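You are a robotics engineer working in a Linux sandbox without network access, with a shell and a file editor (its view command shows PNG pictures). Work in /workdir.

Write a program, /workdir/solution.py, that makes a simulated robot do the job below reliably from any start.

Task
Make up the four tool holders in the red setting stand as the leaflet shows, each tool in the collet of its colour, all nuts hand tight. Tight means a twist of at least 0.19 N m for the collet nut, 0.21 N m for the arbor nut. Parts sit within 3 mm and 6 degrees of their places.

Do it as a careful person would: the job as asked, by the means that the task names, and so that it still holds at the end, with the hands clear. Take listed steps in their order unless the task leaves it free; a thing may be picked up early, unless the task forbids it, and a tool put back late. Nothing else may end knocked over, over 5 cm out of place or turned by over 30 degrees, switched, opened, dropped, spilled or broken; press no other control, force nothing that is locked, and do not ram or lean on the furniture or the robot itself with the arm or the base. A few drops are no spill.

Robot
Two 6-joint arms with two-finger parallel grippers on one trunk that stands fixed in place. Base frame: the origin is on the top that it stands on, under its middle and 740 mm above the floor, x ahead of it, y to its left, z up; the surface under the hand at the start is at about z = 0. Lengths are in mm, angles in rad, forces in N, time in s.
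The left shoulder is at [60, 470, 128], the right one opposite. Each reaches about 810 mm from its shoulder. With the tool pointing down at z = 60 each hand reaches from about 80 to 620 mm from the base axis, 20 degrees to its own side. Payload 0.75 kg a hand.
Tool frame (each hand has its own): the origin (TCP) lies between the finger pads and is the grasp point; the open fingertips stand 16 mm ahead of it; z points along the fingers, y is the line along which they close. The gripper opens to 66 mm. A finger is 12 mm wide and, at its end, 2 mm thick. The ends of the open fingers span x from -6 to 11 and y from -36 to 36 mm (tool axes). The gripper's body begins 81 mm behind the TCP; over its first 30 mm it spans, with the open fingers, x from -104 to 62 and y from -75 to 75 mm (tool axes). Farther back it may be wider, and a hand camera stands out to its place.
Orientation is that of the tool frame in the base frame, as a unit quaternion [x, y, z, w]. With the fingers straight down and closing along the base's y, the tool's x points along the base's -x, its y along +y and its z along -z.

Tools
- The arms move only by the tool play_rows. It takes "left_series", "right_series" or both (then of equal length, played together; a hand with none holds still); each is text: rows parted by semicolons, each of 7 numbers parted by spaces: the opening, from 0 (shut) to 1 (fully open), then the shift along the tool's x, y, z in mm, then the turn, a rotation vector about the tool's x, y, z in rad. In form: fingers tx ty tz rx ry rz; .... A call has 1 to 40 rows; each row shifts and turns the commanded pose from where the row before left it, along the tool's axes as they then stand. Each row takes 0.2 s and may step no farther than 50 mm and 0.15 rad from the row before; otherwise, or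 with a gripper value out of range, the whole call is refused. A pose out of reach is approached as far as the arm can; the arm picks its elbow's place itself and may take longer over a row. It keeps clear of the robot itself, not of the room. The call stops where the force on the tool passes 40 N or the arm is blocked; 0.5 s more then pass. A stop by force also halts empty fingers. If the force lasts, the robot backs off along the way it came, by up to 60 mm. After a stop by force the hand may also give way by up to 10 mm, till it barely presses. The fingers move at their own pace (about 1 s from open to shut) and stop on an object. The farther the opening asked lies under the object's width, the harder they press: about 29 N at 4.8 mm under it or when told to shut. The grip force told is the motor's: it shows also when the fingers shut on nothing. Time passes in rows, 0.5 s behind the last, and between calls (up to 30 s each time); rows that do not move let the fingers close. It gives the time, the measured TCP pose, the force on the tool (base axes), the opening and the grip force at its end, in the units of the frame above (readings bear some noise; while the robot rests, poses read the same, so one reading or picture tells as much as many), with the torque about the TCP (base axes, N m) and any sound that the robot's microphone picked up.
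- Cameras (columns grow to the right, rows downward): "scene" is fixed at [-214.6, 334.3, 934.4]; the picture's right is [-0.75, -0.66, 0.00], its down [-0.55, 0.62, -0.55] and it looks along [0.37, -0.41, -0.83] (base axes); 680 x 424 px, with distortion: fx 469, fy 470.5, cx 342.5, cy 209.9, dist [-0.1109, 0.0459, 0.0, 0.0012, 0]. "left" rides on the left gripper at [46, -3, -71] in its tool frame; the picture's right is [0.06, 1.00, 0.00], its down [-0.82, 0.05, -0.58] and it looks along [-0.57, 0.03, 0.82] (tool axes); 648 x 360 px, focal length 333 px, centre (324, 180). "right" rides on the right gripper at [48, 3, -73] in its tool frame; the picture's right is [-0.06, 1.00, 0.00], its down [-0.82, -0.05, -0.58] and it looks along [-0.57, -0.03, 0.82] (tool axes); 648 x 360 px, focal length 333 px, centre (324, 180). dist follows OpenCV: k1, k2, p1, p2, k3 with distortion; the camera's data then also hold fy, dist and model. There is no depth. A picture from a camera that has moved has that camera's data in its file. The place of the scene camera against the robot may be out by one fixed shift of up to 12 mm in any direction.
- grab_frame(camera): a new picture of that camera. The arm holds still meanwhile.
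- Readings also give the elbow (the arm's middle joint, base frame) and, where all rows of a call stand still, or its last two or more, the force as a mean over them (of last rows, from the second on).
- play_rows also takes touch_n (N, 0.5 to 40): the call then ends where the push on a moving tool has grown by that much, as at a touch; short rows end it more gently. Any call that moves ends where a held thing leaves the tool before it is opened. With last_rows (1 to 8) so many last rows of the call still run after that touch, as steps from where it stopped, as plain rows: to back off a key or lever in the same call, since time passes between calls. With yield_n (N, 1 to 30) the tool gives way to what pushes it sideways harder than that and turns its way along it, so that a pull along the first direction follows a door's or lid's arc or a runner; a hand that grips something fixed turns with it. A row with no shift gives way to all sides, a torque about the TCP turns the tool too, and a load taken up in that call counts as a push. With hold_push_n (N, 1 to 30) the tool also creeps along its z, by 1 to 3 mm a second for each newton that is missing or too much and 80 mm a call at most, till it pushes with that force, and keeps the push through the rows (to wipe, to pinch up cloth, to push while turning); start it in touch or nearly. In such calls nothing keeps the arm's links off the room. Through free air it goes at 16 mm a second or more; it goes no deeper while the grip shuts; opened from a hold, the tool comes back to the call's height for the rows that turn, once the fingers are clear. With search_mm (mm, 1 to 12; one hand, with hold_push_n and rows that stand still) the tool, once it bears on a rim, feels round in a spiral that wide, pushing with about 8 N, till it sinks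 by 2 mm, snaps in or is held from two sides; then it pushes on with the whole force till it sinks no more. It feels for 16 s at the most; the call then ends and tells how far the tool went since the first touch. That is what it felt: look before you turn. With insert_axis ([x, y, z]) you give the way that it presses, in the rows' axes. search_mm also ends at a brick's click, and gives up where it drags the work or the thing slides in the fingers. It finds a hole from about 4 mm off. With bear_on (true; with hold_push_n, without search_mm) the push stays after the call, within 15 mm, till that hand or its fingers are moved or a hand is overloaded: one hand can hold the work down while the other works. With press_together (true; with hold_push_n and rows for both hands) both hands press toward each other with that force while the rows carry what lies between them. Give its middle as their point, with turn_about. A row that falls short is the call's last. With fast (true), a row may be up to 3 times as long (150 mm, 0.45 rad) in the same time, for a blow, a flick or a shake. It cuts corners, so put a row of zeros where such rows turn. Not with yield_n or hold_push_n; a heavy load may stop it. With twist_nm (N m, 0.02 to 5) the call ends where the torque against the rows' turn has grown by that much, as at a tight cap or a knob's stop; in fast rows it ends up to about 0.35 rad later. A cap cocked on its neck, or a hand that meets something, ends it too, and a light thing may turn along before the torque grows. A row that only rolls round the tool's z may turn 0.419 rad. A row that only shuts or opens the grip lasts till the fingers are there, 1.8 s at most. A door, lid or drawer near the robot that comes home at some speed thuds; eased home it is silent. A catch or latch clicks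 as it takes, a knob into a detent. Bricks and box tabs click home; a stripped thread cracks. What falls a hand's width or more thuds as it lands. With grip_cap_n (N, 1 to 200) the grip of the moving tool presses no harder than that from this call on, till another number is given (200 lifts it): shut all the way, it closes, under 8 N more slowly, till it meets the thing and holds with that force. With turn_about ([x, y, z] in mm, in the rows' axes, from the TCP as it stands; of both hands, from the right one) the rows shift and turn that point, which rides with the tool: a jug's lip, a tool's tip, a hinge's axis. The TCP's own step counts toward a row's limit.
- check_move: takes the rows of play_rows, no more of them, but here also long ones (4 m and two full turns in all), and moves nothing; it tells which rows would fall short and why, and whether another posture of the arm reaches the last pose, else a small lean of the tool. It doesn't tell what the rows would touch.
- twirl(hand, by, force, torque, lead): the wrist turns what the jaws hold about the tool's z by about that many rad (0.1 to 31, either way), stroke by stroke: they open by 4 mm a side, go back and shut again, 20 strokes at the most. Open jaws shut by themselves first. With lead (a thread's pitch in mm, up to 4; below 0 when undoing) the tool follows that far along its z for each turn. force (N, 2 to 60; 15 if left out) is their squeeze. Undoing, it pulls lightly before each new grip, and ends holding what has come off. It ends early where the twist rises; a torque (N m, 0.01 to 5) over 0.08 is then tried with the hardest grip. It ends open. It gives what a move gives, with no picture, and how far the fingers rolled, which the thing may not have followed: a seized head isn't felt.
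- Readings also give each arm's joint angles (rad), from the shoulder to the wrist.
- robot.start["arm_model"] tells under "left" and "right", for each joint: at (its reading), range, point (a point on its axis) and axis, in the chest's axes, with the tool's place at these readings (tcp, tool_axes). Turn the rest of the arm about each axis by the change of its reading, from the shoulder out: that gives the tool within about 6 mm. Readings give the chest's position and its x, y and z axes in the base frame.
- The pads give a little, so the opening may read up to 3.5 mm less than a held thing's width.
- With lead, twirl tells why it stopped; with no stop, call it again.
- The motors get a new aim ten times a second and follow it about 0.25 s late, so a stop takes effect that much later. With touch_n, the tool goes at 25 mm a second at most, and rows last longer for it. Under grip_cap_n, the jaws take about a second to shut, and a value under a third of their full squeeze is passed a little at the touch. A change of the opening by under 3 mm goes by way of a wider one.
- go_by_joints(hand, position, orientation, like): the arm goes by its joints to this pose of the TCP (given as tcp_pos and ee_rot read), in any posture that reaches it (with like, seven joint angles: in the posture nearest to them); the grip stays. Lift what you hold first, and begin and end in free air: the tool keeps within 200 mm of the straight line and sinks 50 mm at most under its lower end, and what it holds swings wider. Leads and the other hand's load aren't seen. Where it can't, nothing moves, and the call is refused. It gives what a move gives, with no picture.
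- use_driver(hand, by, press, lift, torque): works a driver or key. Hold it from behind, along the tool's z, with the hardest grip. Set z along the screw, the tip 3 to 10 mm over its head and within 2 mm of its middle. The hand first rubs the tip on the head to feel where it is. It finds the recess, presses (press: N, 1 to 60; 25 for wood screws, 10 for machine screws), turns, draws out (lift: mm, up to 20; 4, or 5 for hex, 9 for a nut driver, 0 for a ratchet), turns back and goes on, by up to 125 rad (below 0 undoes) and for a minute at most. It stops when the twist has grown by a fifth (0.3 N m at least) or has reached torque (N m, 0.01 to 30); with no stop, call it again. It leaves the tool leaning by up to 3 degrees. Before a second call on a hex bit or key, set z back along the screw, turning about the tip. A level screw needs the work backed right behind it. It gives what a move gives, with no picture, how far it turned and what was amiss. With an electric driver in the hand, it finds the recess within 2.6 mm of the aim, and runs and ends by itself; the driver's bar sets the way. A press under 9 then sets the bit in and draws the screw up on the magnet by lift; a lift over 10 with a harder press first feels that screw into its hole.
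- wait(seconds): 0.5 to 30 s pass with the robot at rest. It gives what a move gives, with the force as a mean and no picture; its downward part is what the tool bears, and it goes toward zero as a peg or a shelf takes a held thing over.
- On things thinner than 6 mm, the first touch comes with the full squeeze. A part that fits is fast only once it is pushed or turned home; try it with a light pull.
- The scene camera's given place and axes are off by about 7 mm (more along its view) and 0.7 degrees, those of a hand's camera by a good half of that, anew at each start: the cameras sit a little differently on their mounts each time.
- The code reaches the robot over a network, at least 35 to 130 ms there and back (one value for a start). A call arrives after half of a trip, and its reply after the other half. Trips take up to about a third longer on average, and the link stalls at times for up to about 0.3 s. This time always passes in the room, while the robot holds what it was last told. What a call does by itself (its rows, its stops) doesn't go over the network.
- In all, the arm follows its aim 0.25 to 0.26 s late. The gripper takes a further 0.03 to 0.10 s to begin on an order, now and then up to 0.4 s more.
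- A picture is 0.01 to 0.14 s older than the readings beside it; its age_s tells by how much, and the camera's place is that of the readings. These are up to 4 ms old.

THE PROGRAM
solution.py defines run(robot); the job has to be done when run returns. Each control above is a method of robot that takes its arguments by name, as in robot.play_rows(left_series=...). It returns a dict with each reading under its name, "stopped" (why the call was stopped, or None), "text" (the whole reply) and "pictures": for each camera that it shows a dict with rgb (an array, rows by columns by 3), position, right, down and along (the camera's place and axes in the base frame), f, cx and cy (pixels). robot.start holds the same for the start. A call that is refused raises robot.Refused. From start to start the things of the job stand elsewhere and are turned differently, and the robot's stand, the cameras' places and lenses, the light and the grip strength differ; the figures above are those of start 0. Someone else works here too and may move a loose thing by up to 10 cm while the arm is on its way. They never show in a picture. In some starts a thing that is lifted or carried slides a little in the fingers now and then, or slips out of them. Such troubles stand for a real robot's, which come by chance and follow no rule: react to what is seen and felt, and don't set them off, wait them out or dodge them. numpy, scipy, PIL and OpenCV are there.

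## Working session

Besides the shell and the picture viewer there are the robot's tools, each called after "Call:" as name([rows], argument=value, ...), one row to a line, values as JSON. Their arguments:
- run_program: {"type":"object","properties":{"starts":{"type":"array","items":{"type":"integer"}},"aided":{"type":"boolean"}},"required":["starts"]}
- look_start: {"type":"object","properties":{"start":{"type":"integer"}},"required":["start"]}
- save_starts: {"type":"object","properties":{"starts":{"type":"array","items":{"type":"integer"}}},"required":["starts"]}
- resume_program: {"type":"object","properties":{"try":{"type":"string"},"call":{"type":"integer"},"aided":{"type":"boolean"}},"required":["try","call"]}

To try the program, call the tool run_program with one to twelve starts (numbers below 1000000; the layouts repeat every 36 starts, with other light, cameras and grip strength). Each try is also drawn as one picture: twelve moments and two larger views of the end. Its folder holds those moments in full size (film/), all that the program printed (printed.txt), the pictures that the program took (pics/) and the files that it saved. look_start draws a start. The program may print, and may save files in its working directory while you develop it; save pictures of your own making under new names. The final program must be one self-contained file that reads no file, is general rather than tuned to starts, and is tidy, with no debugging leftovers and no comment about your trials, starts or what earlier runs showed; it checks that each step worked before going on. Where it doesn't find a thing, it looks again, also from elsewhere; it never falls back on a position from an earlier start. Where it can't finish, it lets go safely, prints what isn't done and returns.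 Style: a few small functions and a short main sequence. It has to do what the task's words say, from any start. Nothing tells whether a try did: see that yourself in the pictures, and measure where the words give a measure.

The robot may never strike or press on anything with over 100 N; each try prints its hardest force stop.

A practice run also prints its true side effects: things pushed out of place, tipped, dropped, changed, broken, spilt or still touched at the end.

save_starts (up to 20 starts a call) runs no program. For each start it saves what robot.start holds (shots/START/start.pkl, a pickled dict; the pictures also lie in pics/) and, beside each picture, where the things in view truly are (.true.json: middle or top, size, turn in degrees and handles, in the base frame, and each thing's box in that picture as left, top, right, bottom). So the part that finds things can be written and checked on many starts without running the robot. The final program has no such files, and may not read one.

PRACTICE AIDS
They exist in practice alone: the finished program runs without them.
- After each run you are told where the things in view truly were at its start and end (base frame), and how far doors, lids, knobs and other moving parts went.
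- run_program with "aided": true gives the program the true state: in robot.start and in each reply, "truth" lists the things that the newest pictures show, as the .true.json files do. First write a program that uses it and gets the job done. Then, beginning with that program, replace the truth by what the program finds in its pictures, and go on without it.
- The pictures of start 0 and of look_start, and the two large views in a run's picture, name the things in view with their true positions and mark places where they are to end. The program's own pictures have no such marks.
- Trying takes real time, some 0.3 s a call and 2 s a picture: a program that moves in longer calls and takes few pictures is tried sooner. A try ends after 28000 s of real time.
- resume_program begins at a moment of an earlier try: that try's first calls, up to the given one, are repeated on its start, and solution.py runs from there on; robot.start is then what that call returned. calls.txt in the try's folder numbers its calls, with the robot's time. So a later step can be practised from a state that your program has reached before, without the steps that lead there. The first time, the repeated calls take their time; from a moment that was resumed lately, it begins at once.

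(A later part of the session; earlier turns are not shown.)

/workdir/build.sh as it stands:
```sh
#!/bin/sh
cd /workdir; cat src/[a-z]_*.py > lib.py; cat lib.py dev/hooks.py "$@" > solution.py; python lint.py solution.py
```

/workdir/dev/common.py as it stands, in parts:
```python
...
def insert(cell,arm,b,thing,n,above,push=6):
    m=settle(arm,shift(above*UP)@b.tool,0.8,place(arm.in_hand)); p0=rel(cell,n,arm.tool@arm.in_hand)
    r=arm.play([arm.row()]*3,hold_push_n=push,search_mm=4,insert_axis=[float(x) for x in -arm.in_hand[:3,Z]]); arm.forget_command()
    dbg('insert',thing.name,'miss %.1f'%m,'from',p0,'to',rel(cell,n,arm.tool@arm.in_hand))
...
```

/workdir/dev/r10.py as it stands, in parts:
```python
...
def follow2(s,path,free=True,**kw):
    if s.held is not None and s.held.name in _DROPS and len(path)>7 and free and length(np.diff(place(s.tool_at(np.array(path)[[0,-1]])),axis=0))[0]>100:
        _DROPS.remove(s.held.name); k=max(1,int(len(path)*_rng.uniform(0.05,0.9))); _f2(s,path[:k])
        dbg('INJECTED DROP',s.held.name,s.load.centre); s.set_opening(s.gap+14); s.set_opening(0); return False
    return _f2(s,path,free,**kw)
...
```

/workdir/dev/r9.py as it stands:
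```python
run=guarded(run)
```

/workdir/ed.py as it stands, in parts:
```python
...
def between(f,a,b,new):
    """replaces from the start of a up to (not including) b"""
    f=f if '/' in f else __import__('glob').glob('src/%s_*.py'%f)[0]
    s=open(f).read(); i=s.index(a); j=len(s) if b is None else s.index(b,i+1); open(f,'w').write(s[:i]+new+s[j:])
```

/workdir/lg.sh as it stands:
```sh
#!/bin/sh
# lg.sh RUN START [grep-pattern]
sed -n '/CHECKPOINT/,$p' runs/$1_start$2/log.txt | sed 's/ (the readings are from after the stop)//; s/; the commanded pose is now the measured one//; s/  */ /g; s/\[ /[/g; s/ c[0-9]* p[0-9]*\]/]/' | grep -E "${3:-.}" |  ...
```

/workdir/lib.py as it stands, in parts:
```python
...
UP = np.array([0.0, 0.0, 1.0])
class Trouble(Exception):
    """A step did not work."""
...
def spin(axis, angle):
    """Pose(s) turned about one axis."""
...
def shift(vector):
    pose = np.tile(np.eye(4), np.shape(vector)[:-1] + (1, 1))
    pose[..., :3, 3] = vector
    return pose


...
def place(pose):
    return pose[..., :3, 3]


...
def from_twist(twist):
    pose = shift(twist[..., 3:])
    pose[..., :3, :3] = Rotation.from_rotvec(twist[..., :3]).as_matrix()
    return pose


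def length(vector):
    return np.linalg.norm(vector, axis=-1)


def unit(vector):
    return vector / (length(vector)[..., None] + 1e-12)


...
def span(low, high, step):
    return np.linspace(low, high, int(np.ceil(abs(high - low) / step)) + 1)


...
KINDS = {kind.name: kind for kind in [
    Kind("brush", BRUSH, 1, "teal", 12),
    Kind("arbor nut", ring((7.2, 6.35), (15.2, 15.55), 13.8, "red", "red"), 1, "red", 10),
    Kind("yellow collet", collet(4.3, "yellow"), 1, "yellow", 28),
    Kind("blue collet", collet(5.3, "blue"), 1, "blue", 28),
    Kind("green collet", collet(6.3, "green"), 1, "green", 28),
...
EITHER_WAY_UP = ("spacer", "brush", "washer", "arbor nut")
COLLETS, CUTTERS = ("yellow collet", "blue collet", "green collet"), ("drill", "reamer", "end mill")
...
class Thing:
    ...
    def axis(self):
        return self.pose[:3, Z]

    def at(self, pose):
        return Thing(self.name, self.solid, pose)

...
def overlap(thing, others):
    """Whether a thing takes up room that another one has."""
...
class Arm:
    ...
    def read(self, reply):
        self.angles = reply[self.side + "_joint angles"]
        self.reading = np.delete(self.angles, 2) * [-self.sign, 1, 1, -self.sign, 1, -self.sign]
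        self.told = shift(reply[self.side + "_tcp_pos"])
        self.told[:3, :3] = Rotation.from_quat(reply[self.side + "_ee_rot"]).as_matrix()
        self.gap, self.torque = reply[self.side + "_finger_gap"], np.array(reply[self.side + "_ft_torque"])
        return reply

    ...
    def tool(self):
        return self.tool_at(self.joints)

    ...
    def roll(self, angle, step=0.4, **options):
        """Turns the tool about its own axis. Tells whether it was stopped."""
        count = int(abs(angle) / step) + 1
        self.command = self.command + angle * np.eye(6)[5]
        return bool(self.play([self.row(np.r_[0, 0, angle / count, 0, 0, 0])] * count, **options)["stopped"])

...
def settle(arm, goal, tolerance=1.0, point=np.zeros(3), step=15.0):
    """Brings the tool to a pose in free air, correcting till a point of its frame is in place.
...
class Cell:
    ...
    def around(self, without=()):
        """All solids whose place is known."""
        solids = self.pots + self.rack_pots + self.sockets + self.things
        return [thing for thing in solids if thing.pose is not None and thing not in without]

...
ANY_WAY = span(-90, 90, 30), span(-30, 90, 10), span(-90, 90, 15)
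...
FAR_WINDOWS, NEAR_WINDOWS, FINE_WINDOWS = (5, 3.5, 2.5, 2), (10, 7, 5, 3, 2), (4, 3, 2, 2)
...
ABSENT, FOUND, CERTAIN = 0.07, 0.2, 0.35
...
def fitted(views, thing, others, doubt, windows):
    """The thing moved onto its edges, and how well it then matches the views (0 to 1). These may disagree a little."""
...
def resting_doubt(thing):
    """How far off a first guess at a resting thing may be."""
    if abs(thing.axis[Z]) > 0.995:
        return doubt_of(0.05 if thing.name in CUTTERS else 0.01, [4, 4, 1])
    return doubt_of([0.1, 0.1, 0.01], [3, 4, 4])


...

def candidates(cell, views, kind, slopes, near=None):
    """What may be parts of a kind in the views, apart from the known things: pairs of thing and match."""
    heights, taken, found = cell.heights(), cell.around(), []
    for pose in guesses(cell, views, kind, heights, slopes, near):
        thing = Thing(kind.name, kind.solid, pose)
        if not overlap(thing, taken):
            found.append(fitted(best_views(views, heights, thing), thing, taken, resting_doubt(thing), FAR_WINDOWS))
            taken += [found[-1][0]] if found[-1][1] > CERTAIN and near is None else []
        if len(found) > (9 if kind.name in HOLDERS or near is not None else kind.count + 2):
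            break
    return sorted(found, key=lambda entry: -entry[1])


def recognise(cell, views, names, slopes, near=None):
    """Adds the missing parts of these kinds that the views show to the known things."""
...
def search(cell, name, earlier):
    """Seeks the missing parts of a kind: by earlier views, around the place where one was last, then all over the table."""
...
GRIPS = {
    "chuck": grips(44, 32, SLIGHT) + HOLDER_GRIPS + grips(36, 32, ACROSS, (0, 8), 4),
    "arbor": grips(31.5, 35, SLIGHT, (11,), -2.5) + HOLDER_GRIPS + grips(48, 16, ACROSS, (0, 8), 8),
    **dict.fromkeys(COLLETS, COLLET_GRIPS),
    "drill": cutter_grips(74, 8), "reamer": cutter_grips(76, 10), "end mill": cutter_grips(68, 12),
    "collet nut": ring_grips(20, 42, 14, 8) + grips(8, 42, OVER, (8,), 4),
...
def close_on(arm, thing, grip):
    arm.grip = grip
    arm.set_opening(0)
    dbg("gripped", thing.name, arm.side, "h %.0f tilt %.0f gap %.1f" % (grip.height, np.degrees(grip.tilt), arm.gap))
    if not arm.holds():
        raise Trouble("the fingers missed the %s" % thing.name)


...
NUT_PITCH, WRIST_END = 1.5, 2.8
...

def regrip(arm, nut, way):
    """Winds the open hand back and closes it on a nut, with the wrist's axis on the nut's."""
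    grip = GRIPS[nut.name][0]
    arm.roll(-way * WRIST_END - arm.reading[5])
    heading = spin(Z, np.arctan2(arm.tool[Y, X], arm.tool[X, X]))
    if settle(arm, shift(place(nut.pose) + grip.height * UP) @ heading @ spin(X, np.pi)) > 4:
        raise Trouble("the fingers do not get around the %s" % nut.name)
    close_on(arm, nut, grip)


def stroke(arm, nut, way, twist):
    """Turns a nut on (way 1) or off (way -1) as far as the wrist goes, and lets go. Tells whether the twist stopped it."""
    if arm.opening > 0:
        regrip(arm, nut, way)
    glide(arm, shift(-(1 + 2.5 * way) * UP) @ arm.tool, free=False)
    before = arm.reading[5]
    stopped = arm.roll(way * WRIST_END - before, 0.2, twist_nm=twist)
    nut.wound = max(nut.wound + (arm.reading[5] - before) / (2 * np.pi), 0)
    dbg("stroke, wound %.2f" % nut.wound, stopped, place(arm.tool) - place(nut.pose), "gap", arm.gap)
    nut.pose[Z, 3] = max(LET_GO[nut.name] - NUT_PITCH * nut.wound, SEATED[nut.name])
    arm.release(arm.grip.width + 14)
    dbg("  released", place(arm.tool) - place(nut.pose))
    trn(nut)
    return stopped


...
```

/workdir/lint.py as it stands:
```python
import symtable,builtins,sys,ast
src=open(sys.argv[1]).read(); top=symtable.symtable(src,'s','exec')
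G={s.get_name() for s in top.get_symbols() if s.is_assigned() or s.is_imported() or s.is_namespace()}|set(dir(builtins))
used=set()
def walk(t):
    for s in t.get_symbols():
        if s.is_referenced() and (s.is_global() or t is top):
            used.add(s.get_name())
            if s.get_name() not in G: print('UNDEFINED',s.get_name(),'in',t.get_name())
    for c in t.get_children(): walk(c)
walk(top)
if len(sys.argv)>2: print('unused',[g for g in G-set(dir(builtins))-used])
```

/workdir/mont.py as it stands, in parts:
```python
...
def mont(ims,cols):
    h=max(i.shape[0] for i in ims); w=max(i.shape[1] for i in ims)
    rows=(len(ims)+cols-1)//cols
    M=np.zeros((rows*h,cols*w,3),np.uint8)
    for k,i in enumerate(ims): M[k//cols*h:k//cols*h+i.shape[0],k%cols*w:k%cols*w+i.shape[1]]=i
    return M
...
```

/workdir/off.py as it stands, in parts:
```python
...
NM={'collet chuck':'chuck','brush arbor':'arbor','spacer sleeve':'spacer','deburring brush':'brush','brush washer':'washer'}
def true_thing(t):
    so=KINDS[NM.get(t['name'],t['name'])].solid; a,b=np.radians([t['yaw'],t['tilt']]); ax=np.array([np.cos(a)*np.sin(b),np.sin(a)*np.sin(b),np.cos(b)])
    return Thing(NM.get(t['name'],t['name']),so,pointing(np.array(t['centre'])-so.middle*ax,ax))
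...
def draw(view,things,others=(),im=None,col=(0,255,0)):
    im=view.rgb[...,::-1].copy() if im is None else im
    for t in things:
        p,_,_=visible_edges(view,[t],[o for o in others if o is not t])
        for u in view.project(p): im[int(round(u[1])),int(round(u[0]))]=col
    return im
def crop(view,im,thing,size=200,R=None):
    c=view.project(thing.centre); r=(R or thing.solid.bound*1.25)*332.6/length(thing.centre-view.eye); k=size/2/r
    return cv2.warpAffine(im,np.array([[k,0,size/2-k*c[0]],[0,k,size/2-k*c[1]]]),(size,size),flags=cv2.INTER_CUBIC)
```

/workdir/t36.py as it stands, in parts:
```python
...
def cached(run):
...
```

```bash
cd /workdir && cat > tmp/e75.py <<'EOF'
import sys; sys.path.insert(0,'.'); from ed import *
sub('h','''def candidates(''','''def polished(views, thing, others):
    """The best fit of a thing, from starts that slope a little differently."""
    about = unit(np.cross(UP, thing.axis))
    starts = [thing.at(from_twist(np.r_[slope * about, thing.mark]) @ shift(-thing.mark) @ thing.pose) for slope in span(-0.24, 0.24, 0.12)]
    return max((fitted(views, start, others, resting_doubt(start), FAR_WINDOWS) for start in starts), key=lambda entry: entry[1])


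def candidates(''')
sub('h','''    return sorted(found, key=lambda entry: -entry[1])


def recognise''','''    found.sort(key=lambda entry: -entry[1])
    if near is not None:
        found += [polished(views, thing, taken) for thing, match in found[:3] if ABSENT < match < CERTAIN]
    return sorted(found, key=lambda entry: -entry[1])


def recognise''')
between('j','def regrip(','def stroke(','''def centre_on(arm, nut):
    heading = spin(Z, np.arctan2(arm.tool[Y, X], arm.tool[X, X]))
    if settle(arm, shift(place(nut.pose) + GRIPS[nut.name][0].height * UP) @ heading @ spin(X, np.pi)) > 4:
        raise Trouble("the fingers do not get around the %s" % nut.name)


def regrip(arm, nut, way):
    """Winds the open hand back and closes it on a nut, with the wrist's axis on the nut's."""
    if length((place(arm.tool) - place(nut.pose))[:2]) > 4:
        centre_on(arm, nut)
    arm.roll(-way * WRIST_END - arm.reading[5])
    centre_on(arm, nut)
    close_on(arm, nut, GRIPS[nut.name][0])


''')
EOF
cp lib.py tmp/lib_old.py; python tmp/e75.py; ./build.sh dev/r9.py >/dev/null; cat > t82.py <<'EOF'
# follow-up benchmark: best true and best false match of the close views, without and with polishing
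from t36 import *
import multiprocessing as mp, glob
def work(run):
    cell,sv,views=cached(run); out=[]
    for l in open('runs/%s/log.txt'%run):
        m=re.search(r' p(\d+)\] follow up (.*) \d\.\d\d \[(.*)\]',l)
        if not m or int(m[1])+2>len(views): continue
        n,name,pt=int(m[1]),m[2],np.array(m[3].split(),float); V=views[n:n+2]
        T={str(t['centre']):t for v in V for t in v.info['truth'] or [] if NM.get(t['name'],t['name']) in KINDS}.values()
        own=[t for t in T if NM.get(t['name'],t['name'])==name and length((np.array(t['centre'])-pt)[:2])<60 and t['centre'][2]<70 ]
        cell.things=[true_thing(t) for t in T if t not in own and t['tilt']<5]
        rows=[]
        P=lib.polished
        for mode in (0,1):
            lib.polished=P if mode else lambda v,t,o:(t,0)
            C=[(t,m) for t,m in candidates(cell,V,KINDS[name],ANY_WAY,pt) if not overlap(t,cell.around())]
            good=lambda t:any(length(np.array(o['centre'])-t.centre)<15 and min(abs(np.degrees(np.arccos(t.axis[2]))-x) for x in [o['tilt']]+[180-o['tilt']]*(name in EITHER_WAY_UP+CUTTERS))<10 for o in own)
            rows+=[max([m for t,m in C if good(t)],default=0),max([m for t,m in C if not good(t)],default=0)]
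        out.append((run,n,name,bool(own),*rows))
    return out
if __name__=='__main__':
    R=sum(mp.Pool(2).map(work,[d[5:] for d in sorted(glob.glob('runs/029_start*'))+['runs/028_start%d'%s for s in (21,25,34,35)] if '40' not in d],1),[])
    pickle.dump(R,open('tmp/follow2.pkl','wb'))
    for r in R:
        if r[3] and (r[4]<0.3 or r[7]>r[6]) or not r[3] and r[7]>0.15: print(r[0][1:],r[1],r[2],r[3],'old %.2f/%.2f new %.2f/%.2f'%r[4:])
    print(len(R),sum(r[3] for r in R))
EOF
time python t82.py
```

```text
29_start28 38 green collet True old 0.26/0.12 new 0.33/0.17
29_start28 108 green collet True old 0.23/0.00 new 0.35/0.00
29_start31 121 drill True old 0.23/0.15 new 0.27/0.19
29_start31 130 drill True old 0.39/0.40 new 0.39/0.40
29_start42 70 chuck True old 0.00/0.17 new 0.36/0.19
29_start42 97 chuck False old 0.00/0.22 new 0.00/0.22
29_start42 128 chuck True old 0.18/0.16 new 0.39/0.19
29_start42 172 chuck True old 0.20/0.15 new 0.40/0.15
29_start42 192 chuck True old 0.23/0.22 new 0.28/0.22
28_start21 54 chuck True old 0.00/0.14 new 0.00/0.14
28_start21 151 end mill True old 0.29/0.18 new 0.31/0.25
28_start25 126 drill True old 0.00/0.34 new 0.00/0.34
28_start25 131 drill True old 0.29/0.29 new 0.30/0.29
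71 54
real	5m6.441s
user	9m45.762s
sys	0m4.431s
```

```bash
cd /workdir && cat > t83.py <<'EOF'
from t36 import *
ims=[]
for spec in sys.argv[1:]:
    run,n=spec.split(':'); n=int(n); cell,sv,views=cached(run)
    m=[m for l in open('runs/%s/log.txt'%run) if (m:=re.search(r' p%d\] follow up (.*) \d\.\d\d \[(.*)\]'%n,l))][0]
    name,pt=m[1],np.array(m[2].split(),float); V=views[n:n+2]
    T={str(t['centre']):t for v in V for t in v.info['truth'] or [] if NM.get(t['name'],t['name']) in KINDS}.values()
    own=[t for t in T if NM.get(t['name'],t['name'])==name and length((np.array(t['centre'])-pt)[:2])<60]
    cell.things=[true_thing(t) for t in T if t not in own and t['tilt']<5]
    C=[(t,m) for t,m in candidates(cell,V,KINDS[name],ANY_WAY,pt) if not overlap(t,cell.around())]
    print(spec,[(t['centre'],t['tilt']) for t in own],*['\n   %.2f %s %s'%(m,t.centre,t.axis) for t,m in C[:4]])
    for v in V: ims.append(crop(v,draw(v,[C[0][0]]),C[0][0],330,R=90))
cv2.imwrite('tmp/a.png',mont(ims,4))
EOF
python t83.py 029_start31:121 029_start31:130 028_start25:126 028_start25:131 028_start21:54; ./lg.sh 029 31 "drill" 150 | awk '{t=substr($1,2)+0} t>=880 && t<=1200' | grep -v "TRUE\|believed\|load"
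```

```text
029_start31:121 [([338.0, 66.0, 15.0], 105)] 
   0.27 [336.34  68.3   18.4 ] [ 0.95 -0.17 -0.26] 
   0.23 [336.17  66.89  20.06] [ 0.92 -0.14 -0.36] 
   0.19 [340.74  64.54  20.48] [ 0.98 -0.2   0.08] 
   0.17 [370.75  43.13  59.78] [ 0.53 -0.4   0.74]
029_start31:130 [([394.0, 70.0, 4.0], 90)] 
   0.40 [366.75  76.89  51.02] [ 0.3  -0.82 -0.48] 
   0.39 [392.27  71.09   2.55] [ 0.07 -1.    0.03] 
   0.38 [363.75  70.06  57.37] [-0.38  0.68  0.63] 
   0.36 [370.87  77.25  43.23] [-0.39 -0.34  0.86]
028_start25:126 [([461.0, -396.0, 56.0], 7)] 
   0.34 [ 426.86 -387.35   27.4 ] [-0.83  0.23 -0.51] 
   0.34 [ 427.14 -387.4    27.64] [ 0.83 -0.23  0.51] 
   0.22 [ 418.65 -385.52   36.27] [-0.95  0.25 -0.18] 
   0.20 [ 413.57 -383.98   33.11] [ 0.91 -0.25  0.34]
028_start25:131 [([461.0, -396.0, 56.0], 7)] 
   0.30 [ 456.42 -395.13   59.07] [ 0.09 -0.05  1.  ] 
   0.29 [ 483.13 -372.19   19.92] [ 0.75  0.55 -0.38] 
   0.29 [ 456.62 -395.31   58.99] [ 0.1  -0.06  0.99] 
   0.26 [ 482.75 -373.91   32.92] [ 0.76  0.56 -0.32]
028_start21:54 [([315.0, 237.0, 22.0], 90)] 
   0.14 [306.7  297.49  23.19] [ 0.05 -1.   -0.03] 
   0.13 [306.57 297.6   23.11] [ 0.05 -1.   -0.03] 
   0.13 [315.82 236.06  59.85] [0.56 0.42 0.71] 
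   0.11 [310.56 294.75  48.02] [-0.01 -0.89 -0.45]
[896.5] look drill pic [117] match 0.00 [-0.4 0.07 -0.98] at [291.82 109.1 117.02] [0. -0. 1.]
[904.3] look drill pic [118] match 0.00 [-0.1 0.31 -2.05] at [292.39 109.31 115.95] [-0. -0. 1.]
[907.5] look drill pic [119] match 0.00 [0.03 -0.07 1.8 ] at [292.43 108.94 119.8 ] [0. -0. 1.]
[907.5] SEARCH drill
[910.8] follow up drill 0.45 [334.63 67.58 15.15]
[920.6] found drill 0.23 [336.17 66.89 20.06] [0.92 -0.14 -0.36]
[920.6] TROUBLE the drill was not where it had been
[938.2] look drill pic [123] match 0.28 [-0.58 1.55 0.54] at [292.47 78.16 37.98] [0.91 -0.2 -0.37]
[938.2] PLAN drill cost 14.9 take 8.5 from [335.59 68.44 20.6 ] to [292.44 108.95 118. ] [0. 0. 1.]
[945.1] look drill pic [123, 124] match 0.25 [-0.01 -0.22 1.75] at [293.45 78.85 41.54] [0.89 -0.22 -0.4 ]
[949.2] gripped drill left h 62 tilt -75 gap 6.8
[975.1] look drill pic [127] match 0.00 [-0.26 -0.26 -2.3 ] at [292.34 108.51 115.7 ] [-0. 0. 1.]
[982.3] look drill pic [128] match 0.00 [-0.22 0.05 0.94] at [292.23 109.02 118.94] [-0. -0. 1.]
[985.5] look drill pic [129] match 0.00 [0.07 0.04 0.64] at [292.54 109.05 118.64] [-0. -0. 1.]
[985.5] SEARCH drill
[985.5] follow up drill 0.40 [391.78 71.12 3.77]
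[996.0] found drill 0.40 [366.75 76.89 51.02] [0.3 -0.82 -0.48]
[996.0] TROUBLE the drill was not where it had been
[1005.2] look drill pic [132] match 0.00 [9.61 5.7 -0.08] at [359.45 120.48 74.07] [0.36 -0.8 -0.49]
[1007.1] look drill pic [133] match 0.00 [1.45 -7.88 -0.24] at [353.76 107.93 73.87] [0.3 -0.82 -0.49]
[1017.3] look drill pic [134] match 0.00 [4.3 -1.2 0.2] at [358.71 115.46 74.09] [0.26 -0.84 -0.48]
[1017.3] SEARCH drill
[1017.3] follow up drill 0.31 [391.05 72.48 4.01]
[1027.9] found drill 0.38 [392.02 71.3 4.12] [0.07 -1. 0.04]
[1027.9] TROUBLE the drill was not where it had been
[1039.0] look drill pic [137] match 0.29 [-0.04 -0.11 1.87] at [388.09 118.47 3.49] [0.08 -1. 0.05]
[1039.0] PLAN drill cost 14.7 take 7.8 from [391.98 71.19 5.99] to [292.44 108.95 118. ] [0. 0. 1.]
[1044.0] look drill pic [137, 138] match 0.32 [-0.6 -0.2 1.66] at [388.09 118.19 3.48] [0.07 -0.99 0.09]
[1048.8] gripped drill left h 62 tilt 90 gap 6.2
[1067.2] SEARCH drill
[1094.7] follow up drill 0.31 [292.08 111.52 164.98]
[1104.8] found drill 0.36 [292.06 110.16 165.13] [-0. 0. 1.]
[1108.8] look drill pic [151] match 0.40 [-0.53 -0.73 -1.31] at [291.74 109.23 116.32] [-0. 0. 1.]
[1108.8] PLAN drill cost 0.0 take 0.0 from [291.54 109.43 163.82] to [292.44 108.95 118. ] [0. 0. 1.]
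[1111.6] look drill pic [151, 152] match 0.34 [0.3 -0.5 -0.6] at [291.9 109. 115.72] [-0. -0. 1.]
[1117.0] gripped drill left h 74 tilt 0 gap 6.8
[1132.1] look drill pic [155] match 0.34 [-0.19 -0.27 -3.41] at [292.3 108.85 114.59] [-0. -0. 1.]
[1132.1] SEAT drill [-0.14 -0.1 -3.41] tilt 0.2
[1132.1] DONE drill 0
```

View /workdir/tmp/a.png

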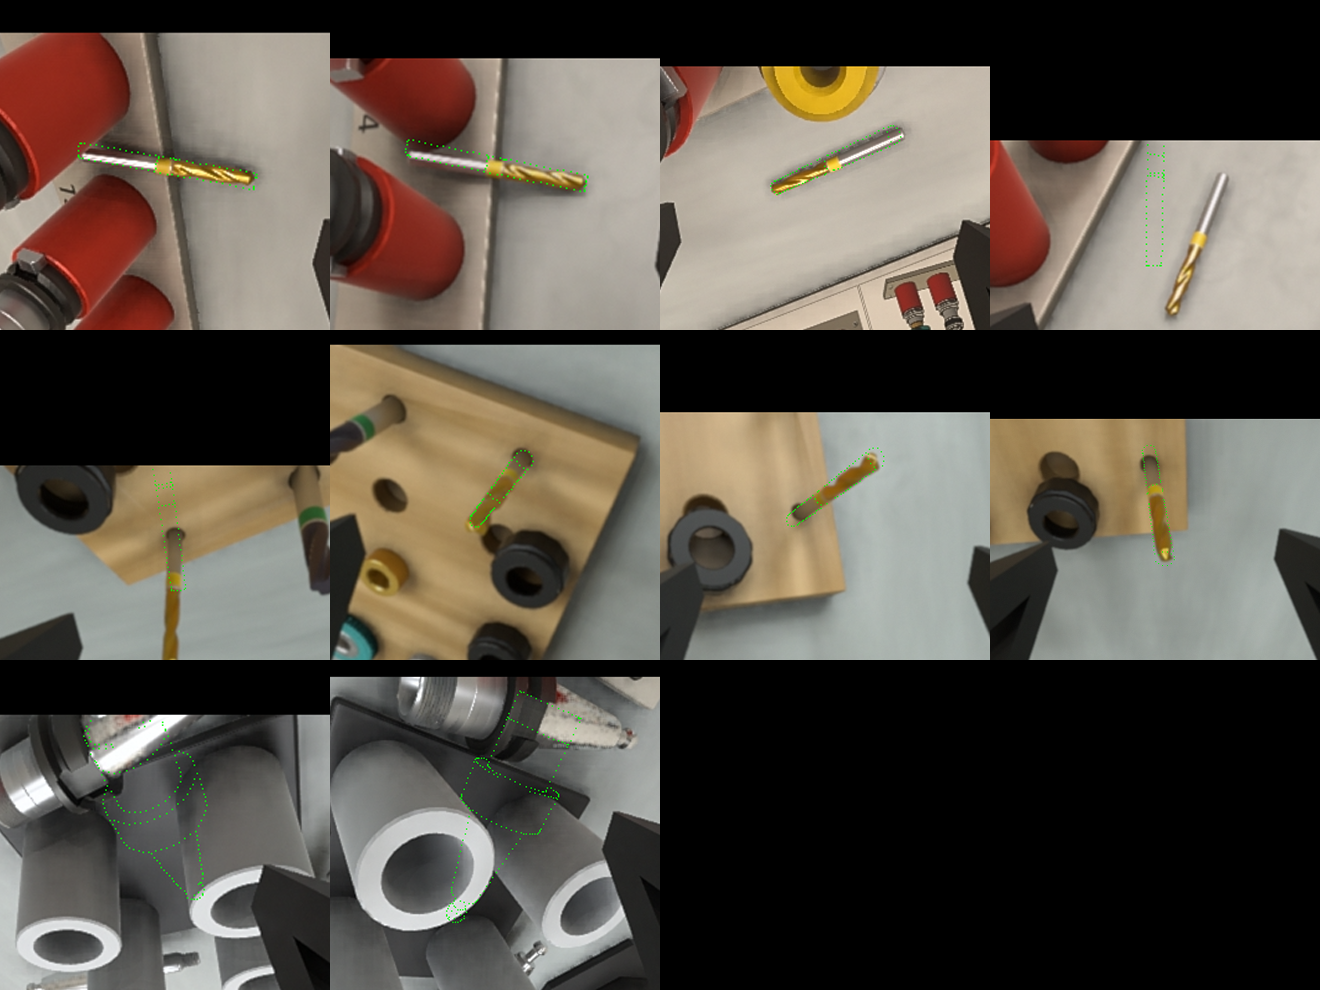

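```bash
cd /workdir && ./lg.sh 029 31 . 200 | grep -v CHECK | awk '{t=substr($1,2)+0} t>=822 && t<=897 || t>=945 && t<976' 
```

```text
[823.0] settle 3 [-0.71 0.43 -0.33]
[824.1] gripped drill right h 74 tilt -36 gap 5.5
[826.0] load drill pic 113 share 0.00 gap 5.5 [0. -0. 0. 0. -0. 0.]
[826.0] believed [450.41 -415.82 109.96] tilt 2.3
[826.0] TRUE drill [454.0, -417.0, 111.0] yaw -85.0 tilt 0 [64.0, 159.0]
[834.7] load drill pic 114 share 0.00 gap 5.6 [-0. 0. 0. 0. 0. 0.]
[834.7] believed [297.14 115.58 218.32] tilt 1.1
[834.7] TRUE drill [299.0, 112.0, 220.0] yaw 168.0 tilt 1 [172.0, 268.0]
[834.7] target share 0.46 [0.13 0.15 0.01]
[841.7] settle 8 [0.3 -0.74 0.18]
[842.9] slid to 28 [2.45 -0.58 31.56]
[844.1] slid to 22 [3.18 0.67 32.04]
[861.3] CALL play_rows ['hold_push_n', 'search_mm', 'insert_axis'] stopped None | the right tool went since the first touch: [-3.0, 4.6, -1.5] F[-1.1, -4.2, 5.9] T[-0.01, -0.12, -0.03] gap 5.0
[861.3] felt in [0.41 7.81 31.43]
[861.3] not in [0.55 7.96 31.43]
[861.3] TRUE drill [294.0, 107.0, 199.0] yaw 166.0 tilt 5 [151.0, 247.0]
[864.1] load drill pic 115 share 0.00 gap 4.9 [0. 0. 0. 0. 0. 0.]
[864.1] believed [293.21 110.02 209.4 ] tilt 0.3
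[864.1] TRUE drill [296.0, 103.0, 213.0] yaw 166.0 tilt 7 [165.0, 261.0]
[864.1] target share 0.32 [-0.07 0.11 -0. ]
[865.8] settle 2 [-0.13 -0.06 -0.41]
[867.0] slid to 27 [0.52 0.8 31.24]
[868.0] slid to 21 [1.2 3.92 29.94]
[879.8] CALL play_rows ['hold_push_n', 'search_mm', 'insert_axis'] stopped stopped in row 3 (right hand): it sank and bears again, or is held from two sides | the right tool went since the first touch
[879.8] felt in [15.05 -4.91 -25.96]
[879.8] not in [14.98 -4.81 -25.96]
[879.8] TRUE drill [308.0, 94.0, 144.0] yaw 166.0 tilt 15 [97.0, 191.0]
[883.9] load drill pic 116 share 0.00 gap 4.5 [0. -0. -0. 0. 0. -0.]
[883.9] believed [292.59 109.27 211.2 ] tilt 0.3
[883.9] TRUE drill [294.0, 99.0, 215.0] yaw 167.0 tilt 16 [168.0, 262.0]
[883.9] target share 0.07 [0.07 0.1 -0. ]
[884.8] settle 1 [-0.68 0.54 -0.2 ]
[886.0] slid to 28 [-0.03 0.04 25.49]
[887.2] slid to 15 [-0.03 -0.42 13.48]
[888.4] slid to 3 [0.73 -1.37 2.48]
[889.2] slid to 0 [0.96 -0.59 2.89]
[889.2] put at [0.96 -0.59 2.89]
[889.2] TRUE drill [295.0, 98.0, 173.0] yaw 167.0 tilt 16 [126.0, 220.0]
[891.0] let go [1.16 -0.39 1.2 ]
[896.5] look drill pic [117] match 0.00 [-0.4 0.07 -0.98] at [291.82 109.1 117.02] [0. -0. 1.]
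[945.1] look drill pic [123, 124] match 0.25 [-0.01 -0.22 1.75] at [293.45 78.85 41.54] [0.89 -0.22 -0.4 ]
[946.9] settle 1 [-1.1 0.7 -0.7]
[948.2] settle 1 [-0.23 0.43 -0.08]
[949.2] gripped drill left h 62 tilt -75 gap 6.8
[951.0] load drill pic 125 share 0.38 gap 6.8 [0.03 0.01 0.04 -0.27 -0.09 0.93]
[951.0] believed [335.82 68.65 71.98] tilt 113.7
[951.0] TRUE drill [339.0, 66.0, 65.0] yaw 129.0 tilt 105 [49.0, 81.0]
[956.6] load drill pic 126 share 0.27 gap 6.7 [-0.12 -0.01 -0.33 -0.24 0.12 -0.2 ]
[956.6] believed [290.31 107.77 206.35] tilt 0.4
[956.6] TRUE drill [300.0, 113.0, 210.0] yaw 46.0 tilt 27 [166.0, 254.0]
[956.6] target share 0.45 [0.87 1.83 0.32]
[958.3] settle 2 [0.58 0.44 -0.21]
[959.5] slid to 28 [1.11 3. 28.04]
[960.8] slid to 18 [1.68 0.57 21.62]
[962.0] slid to 12 [1.39 3.66 12.44]
[963.2] slid to 0 [2.14 0.7 3.5 ]
[963.2] put at [3.01 2.52 3.81]
[963.2] TRUE drill [305.0, 117.0, 174.0] yaw 47.0 tilt 27 [129.0, 218.0]
[965.4] SOUND heard: thud, thud F[-0.7, 1.3, -1.0] T[0.0, -0.04, 0.06] gap 24.4
[965.4] let go [1.67 2.11 0.5 ]
[975.1] look drill pic [127] match 0.00 [-0.26 -0.26 -2.3 ] at [292.34 108.51 115.7 ] [-0. 0. 1.]
```

```bash
cd /workdir && cat > t84.py <<'EOF'
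import glob,re,collections,sys
S=collections.defaultdict(list)
for d in sorted(sum((glob.glob('runs/%s_start*'%r) for r in sys.argv[1:]),[])):
    cur=None
    for l in open(d+'/log.txt'):
        m=re.search(r'gripped (.*) (left|right) h (\S+) tilt (\S+) gap (\S+)',l)
        if m: cur=dict(run=d[5:],name=m[1],h=m[3],tilt=m[4],gap=m[5],felt=0,notin=0,put=0,share=[],t=l[1:7],tt=[]); continue
        if cur is None: continue
        if 'felt in' in l: cur['felt']+=1
        if 'not in' in l: cur['notin']+=1
        if '] load' in l: cur['share'].append(re.search(r'share (\S+)',l)[1])
        if 'put at' in l: cur['put']=1
        if 'TRUE' in l: cur['tt'].append(int(re.search(r'tilt (\d+)',l)[1]))
        if 'let go' in l or 'stroke' in l or 'TROUBLE' in l:
            if cur['put'] or cur['notin']: S[(cur['name'] if 'collet' not in cur['name'][3:] else 'collet',cur['h'],int(cur['tilt']))].append(cur)
            cur=None
for k in sorted(S):
    v=S[k]
    if k[0] in('drill','reamer','end mill') or any(c['felt'] for c in v): print(k,len(v),'felt',sum(c['felt']>0 for c in v),'notin',sum(c['notin']>0 for c in v),'share',[c['share'][-1] for c in v][:5],[(c['run'][1:3]+'_'+c['run'][9:],c['t'],c['tt']) for c in v if c['notin']])
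EOF
python t84.py 026 027 028 029 | cut -c1-230
```

```text
('collet', '31', -36) 4 felt 1 notin 0 share ['0.75', '0.74', '0.78', '0.81'] []
('collet', '31', 0) 36 felt 1 notin 0 share ['0.46', '0.60', '0.42', '0.62', '0.65'] []
('collet', '31', 24) 15 felt 2 notin 1 share ['0.66', '0.60', '0.75', '0.76', '0.77'] [('26_18', ' 608.8', [0, 1, 2, 1, 1, 3, 6])]
('collet nut', '20', 0) 126 felt 1 notin 0 share ['0.70', '0.53', '0.61', '0.57', '0.54'] []
('drill', '62', -90) 2 felt 0 notin 0 share ['0.65', '0.76'] []
('drill', '62', -75) 1 felt 0 notin 0 share ['0.27'] []
('drill', '62', 90) 1 felt 0 notin 0 share ['0.62'] []
('drill', '74', -60) 3 felt 2 notin 1 share ['0.65', '0.51', '0.22'] [('29_38', ' 674.9', [1, 1, 1, 3, 3])]
('drill', '74', -48) 7 felt 3 notin 1 share ['0.71', '0.62', '0.62', '0.61', '0.55'] [('27_22', ' 738.8', [1, 2, 2, 4, 6, 9, 6])]
('drill', '74', -36) 6 felt 2 notin 2 share ['0.72', '0.66', '0.00', '0.42', '0.00'] [('26_18', ' 794.4', [0, 2, 4, 3]), ('29_31', ' 824.1', [0, 1, 5, 7, 15, 16, 16])]
('drill', '74', 0) 11 felt 0 notin 0 share ['0.80', '0.65', '0.72', '0.75', '0.70'] []
('drill', '74', 24) 10 felt 3 notin 1 share ['0.70', '0.49', '0.70', '0.79', '0.77'] [('27_24', ' 782.0', [1, 1, 7, 8, 8, 10, 11])]
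('end mill', '62', -105) 1 felt 0 notin 0 share ['0.69'] []
('end mill', '62', -75) 1 felt 0 notin 0 share ['0.85'] []
('end mill', '68', -36) 2 felt 1 notin 0 share ['0.00', '0.73'] []
('end mill', '68', 0) 17 felt 0 notin 0 share ['0.80', '0.50', '0.76', '0.67', '0.73'] []
('end mill', '68', 12) 3 felt 1 notin 0 share ['0.82', '0.62', '0.75'] []
('end mill', '68', 24) 4 felt 2 notin 0 share ['0.69', '0.68', '0.40', '0.76'] []
('reamer', '62', -105) 1 felt 0 notin 0 share ['0.48'] []
('reamer', '62', -90) 1 felt 1 notin 1 share ['0.69'] [('26_18', '1000.4', [90, 179, 179, 179, 176])]
('reamer', '62', 90) 1 felt 0 notin 0 share ['0.73'] []
('reamer', '76', -48) 4 felt 1 notin 1 share ['0.61', '0.53', '0.35', '0.23'] [('28_35', ' 844.7', [0, 1, 2, 1, 2])]
('reamer', '76', -36) 3 felt 1 notin 0 share ['0.00', '0.65', '0.00'] []
('reamer', '76', 0) 9 felt 0 notin 0 share ['0.82', '0.84', '0.84', '0.61', '0.41'] []
('reamer', '76', 12) 4 felt 1 notin 1 share ['0.66', '0.59', '0.65', '0.64'] [('26_18', '1091.8', [179, 179, 179, 179, 178])]
('reamer', '76', 24) 7 felt 2 notin 1 share ['0.73', '0.72', '0.46', '0.78', '0.63'] [('27_23', ' 824.4', [0, 1, 3, 2, 1])]
('spacer', '19', 0) 25 felt 3 notin 0 share ['0.55', '0.53', '0.68', '0.55', '0.60'] []
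('washer', '18', 0) 23 felt 2 notin 0 share ['0.46', '0.50', '0.46', '0.44', '0.47'] []
```

```bash
cd /workdir && cat > t85.py <<'EOF'
import glob,re,sys,numpy as np
for d in sorted(sum((glob.glob('runs/%s_start*'%r) for r in sys.argv[1:]),[])):
    L=open(d+'/log.txt').read().split('\n')
    for i,l in enumerate(L):
        m=re.search(r'gripped (drill|reamer|end mill) (left|right) h (7.|68) tilt (\S+) gap (\S+)',l)
        if not m: continue
        looks=[x for x in L[max(0,i-12):i] if 'look '+m[1] in x][-2:]
        tl=[np.degrees(np.hypot(*np.array(re.findall(r'\[([^\]]*)\]',x)[-1].split(),float)[:2])) for x in looks]
        T=[re.search(r'tilt (\d+)',x)[1] for x in L[max(0,i-12):i] if 'TRUE '+m[1] in x][-1:]
        rest=[]
        for x in L[i+1:i+40]:
            if 'let go' in x or 'TROUBLE' in x or 'felt' in x: rest.append(x.split('] ')[1][:4]); break
            if 'believed' in x: rest.append('b'+x.split()[-1])
            if 'TRUE' in x: rest.append('t'+re.search(r'tilt (\d+)',x)[1])
        if m[4]!='0': print(d[6:8]+'_'+d[14:],m[1][:5],m[4],'true',T,'seen',np.round(tl,1),*rest)
EOF
python t85.py 027 028 029
```

```text
27_20 drill -36 true ['0'] seen [0.6 0.6] b0.2 t0 b0.7 t1 t0 let 
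27_20 reame 12 true ['0'] seen [0. 0.] b0.2 t0 TROU
27_20 reame 12 true ['0'] seen [0.6 0. ] b0.5 t1 b0.6 t1 t0 let 
27_21 drill -48 true ['0'] seen [0. 0.] b0.3 t0 b0.3 t0 t0 let 
27_21 reame 24 true ['0'] seen [0. 0.] b0.1 t1 b0.3 t0 t0 let 
27_21 end m 12 true ['0'] seen [0. 0.] b0.3 t1 TROU
27_21 end m -12 true ['75'] seen [49.3 49. ] TROU
27_22 drill -48 true ['0'] seen [0.8 1.6] b1.4 t1 b0.2 t2 felt
27_22 drill -48 true ['90'] seen [49.8 49.8] TROU
27_22 reame 24 true ['0'] seen [0.6 0.6] b1.2 t1 b0.3 t0 t0 let 
27_23 drill -48 true ['0'] seen [0.8 0.6] b0.5 t1 b0.3 t1 felt
27_23 reame 24 true ['0'] seen [0.8 0.6] b0.4 t0 b0.1 t1 felt
27_23 end m 12 true ['0'] seen [0.6 0. ] b0.7 t1 b0.3 t0 t0 let 
27_24 drill 24 true ['0'] seen [0.  1.3] b1.8 t1 b0.2 t1 felt
27_29 drill 24 true ['0'] seen [0.6 1.1] b1.7 t1 b0.3 t0 t0 let 
28_21 drill -48 true ['0'] seen [0.6 0. ] b0.7 t1 b0.5 t2 t2 let 
28_21 reame 24 true ['0'] seen [0.6 0. ] b0.5 t1 b0.3 t1 felt
28_21 end m 12 true ['0'] seen [0.6 0. ] b0.2 t0 TROU
28_25 drill -48 true ['0'] seen [0.6 0.6] TROU
28_25 drill -48 true ['7'] seen [7.2 7.2] b7.2 t7 b0.3 t1 t0 let 
28_25 reame 24 true ['0'] seen [0.8 0. ] b0.6 t1 b0.7 t0 t0 let 
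28_29 drill 24 true ['0'] seen [0.6 0.6] b0.9 t1 b0.3 t0 t1 let 
28_30 drill 24 true ['0'] seen [1.7 2.3] b2.0 t0 b0.3 t2 t2 let 
28_32 drill 24 true ['0'] seen [0. 0.] b0.4 t0 b0.2 t0 t0 let 
28_32 reame -48 true ['0'] seen [0.6 0. ] b0.6 t1 b0.1 t1 t1 let 
28_32 end m 24 true ['0'] seen [0.6 0. ] b0.5 t1 b0.2 t1 felt
28_33 drill -48 true ['0'] seen [0. 0.] b0.1 t1 b0.2 t1 t1 let 
28_33 reame 24 true ['0'] seen [0.  0.6] b0.4 t0 b0.3 t0 t0 let 
28_34 drill 24 true ['0'] seen [0.6 1.1] b0.7 t0 b0.5 t0 t0 let 
28_34 reame -48 true ['0'] seen [0.6 1.3] b1.6 t1 b0.2 t0 t0 let 
28_34 end m 24 true ['0'] seen [3.2 2.6] b2.8 t1 b0.6 t2 t2 let 
28_35 drill -36 true ['0'] seen [0.8 0.8] b0.8 t1 b0.2 t1 t1 let 
28_35 reame -48 true ['0'] seen [0.8 0.6] b0.6 t0 b0.5 t1 felt
28_35 end m -36 true ['0'] seen [0.6 0.8] b0.7 t1 b0.2 t3 felt
29_28 drill 24 true ['0'] seen [0.  0.8] b0.9 t0 b0.3 t1 felt
29_30 drill 24 true ['0'] seen [0.  2.3] b2.2 t0 b0.1 t2 felt
29_31 drill -36 true ['0'] seen [2.1 2.1] b2.3 t0 b1.1 t1 felt
29_31 reame 12 true ['0'] seen [0.8 0.6] b0.1 t1 b0.5 t1 t1 let 
29_36 drill -48 true ['0'] seen [1.3 0.8] b1.2 t1 b0.2 t1 felt
29_36 reame 24 true ['0'] seen [1.3 1.6] b1.4 t1 b0.4 t0 t1 let 
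29_37 drill 24 true ['0'] seen [0.  0.6] b0.5 t1 b0.4 t1 t0 let 
29_38 drill -60 true ['0'] seen [1.8 1.1] b1.5 t1 b0.2 t1 felt
29_38 reame -36 true ['0'] seen [0.6 0.6] b0.4 t1 b0.1 t2 t3 let 
29_38 end m 24 true ['0'] seen [0.6 0.6] b0.5 t1 b0.4 t0 t1 let 
29_39 drill -36 true ['0'] seen [0. 0.] b0.4 t0 b0.1 t1 t1 let 
29_39 reame -48 true ['0'] seen [0.6 0.8] b0.5 t2 b0.4 t2 t3 let 
29_39 end m -36 true ['0'] seen [1.6 1.6] b1.3 t0 b0.1 t1 t1 let 
29_41 drill -60 true ['0'] seen [0.6 0. ] b0.4 t1 b0.3 t1 t0 let 
29_41 reame -36 true ['0'] seen [0.8 1.3] b1.7 t1 b0.1 t1 felt
29_41 end m 12 true ['0'] seen [0.  0.6] b0.2 t1 b0.3 t1 felt
29_42 drill -60 true ['0'] seen [0.8 1.3] b1.5 t1 b0.3 t1 felt
29_42 reame -36 true ['0'] seen [0.6 0.6] b0.6 t2 b0.3 t1 t1 let 
29_42 end m 12 true ['0'] seen [0.6 0.6] b0.6 t1 b0.6 t1 t2 let 
```

```bash
cd /workdir && ls && wc -l src/*.py && cat build.sh && cat ed.py
```

```text
build.sh
crop.py
ctx.sh
dev
ed.py
final.py
last.sh
lg.sh
lib.py
lint.py
loads.py
mont.py
off.py
pics
rect.py
runs
shots
show.py
showlog.py
solution.py
src
start0
summ.py
t1.py
t10.py
t11.py
t12.py
t13.py
t14.py
t15.py
t16.py
t17.py
t18.py
t19.py
t2.py
t20.py
t21.py
t22.py
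t23.py
t24.py
t25.py
t26.py
t27.py
t28.py
t29.py
t3.py
t30.py
t31.py
t32.py
t33.py
t34.py
t35.py
t36.py
t37.py
t38.py
t39.py
t4.py
t40.py
t41.py
t42.py
t43.py
t44.py
t45.py
t46.py
t47.py
t48.py
t49.py
t5.py
t50.py
t51.py
t52.py
t53.py
t54.py
t55.py
t56.py
t57.py
t58.py
t59.py
t6.py
t60.py
t61.py
t62.py
t63.py
t64.py
t65.py
t66.py
t67.py
t68.py
t69.py
t7.py
t70.py
t71.py
t72.py
t73.py
t74.py
t75.py
t76.py
t77.py
t78.py
t79.py
t8.py
t80.py
t81.py
t82.py
t83.py
t84.py
t85.py
t9.py
tmp
truths.py
   104 src/a_geometry.py
   239 src/b_solids.py
   224 src/c_vision.py
   226 src/d_arm.py
   191 src/e_room.py
   290 src/f_cell.py
    95 src/g_find.py
   273 src/h_parts.py
   240 src/i_plan.py
   545 src/j_work.py
  2427 total
#!/bin/sh
cd /workdir; cat src/[a-z]_*.py > lib.py; cat lib.py dev/hooks.py "$@" > solution.py; python lint.py solution.py
def sub(f,a,b,n=1):
    f=f if '/' in f else __import__('glob').glob('src/%s_*.py'%f)[0]
    s=open(f).read(); assert a in s,(f,a); open(f,'w').write(s.replace(a,b,n))
def between(f,a,b,new):
    """replaces from the start of a up to (not including) b"""
    f=f if '/' in f else __import__('glob').glob('src/%s_*.py'%f)[0]
    s=open(f).read(); i=s.index(a); j=len(s) if b is None else s.index(b,i+1); open(f,'w').write(s[:i]+new+s[j:])
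```

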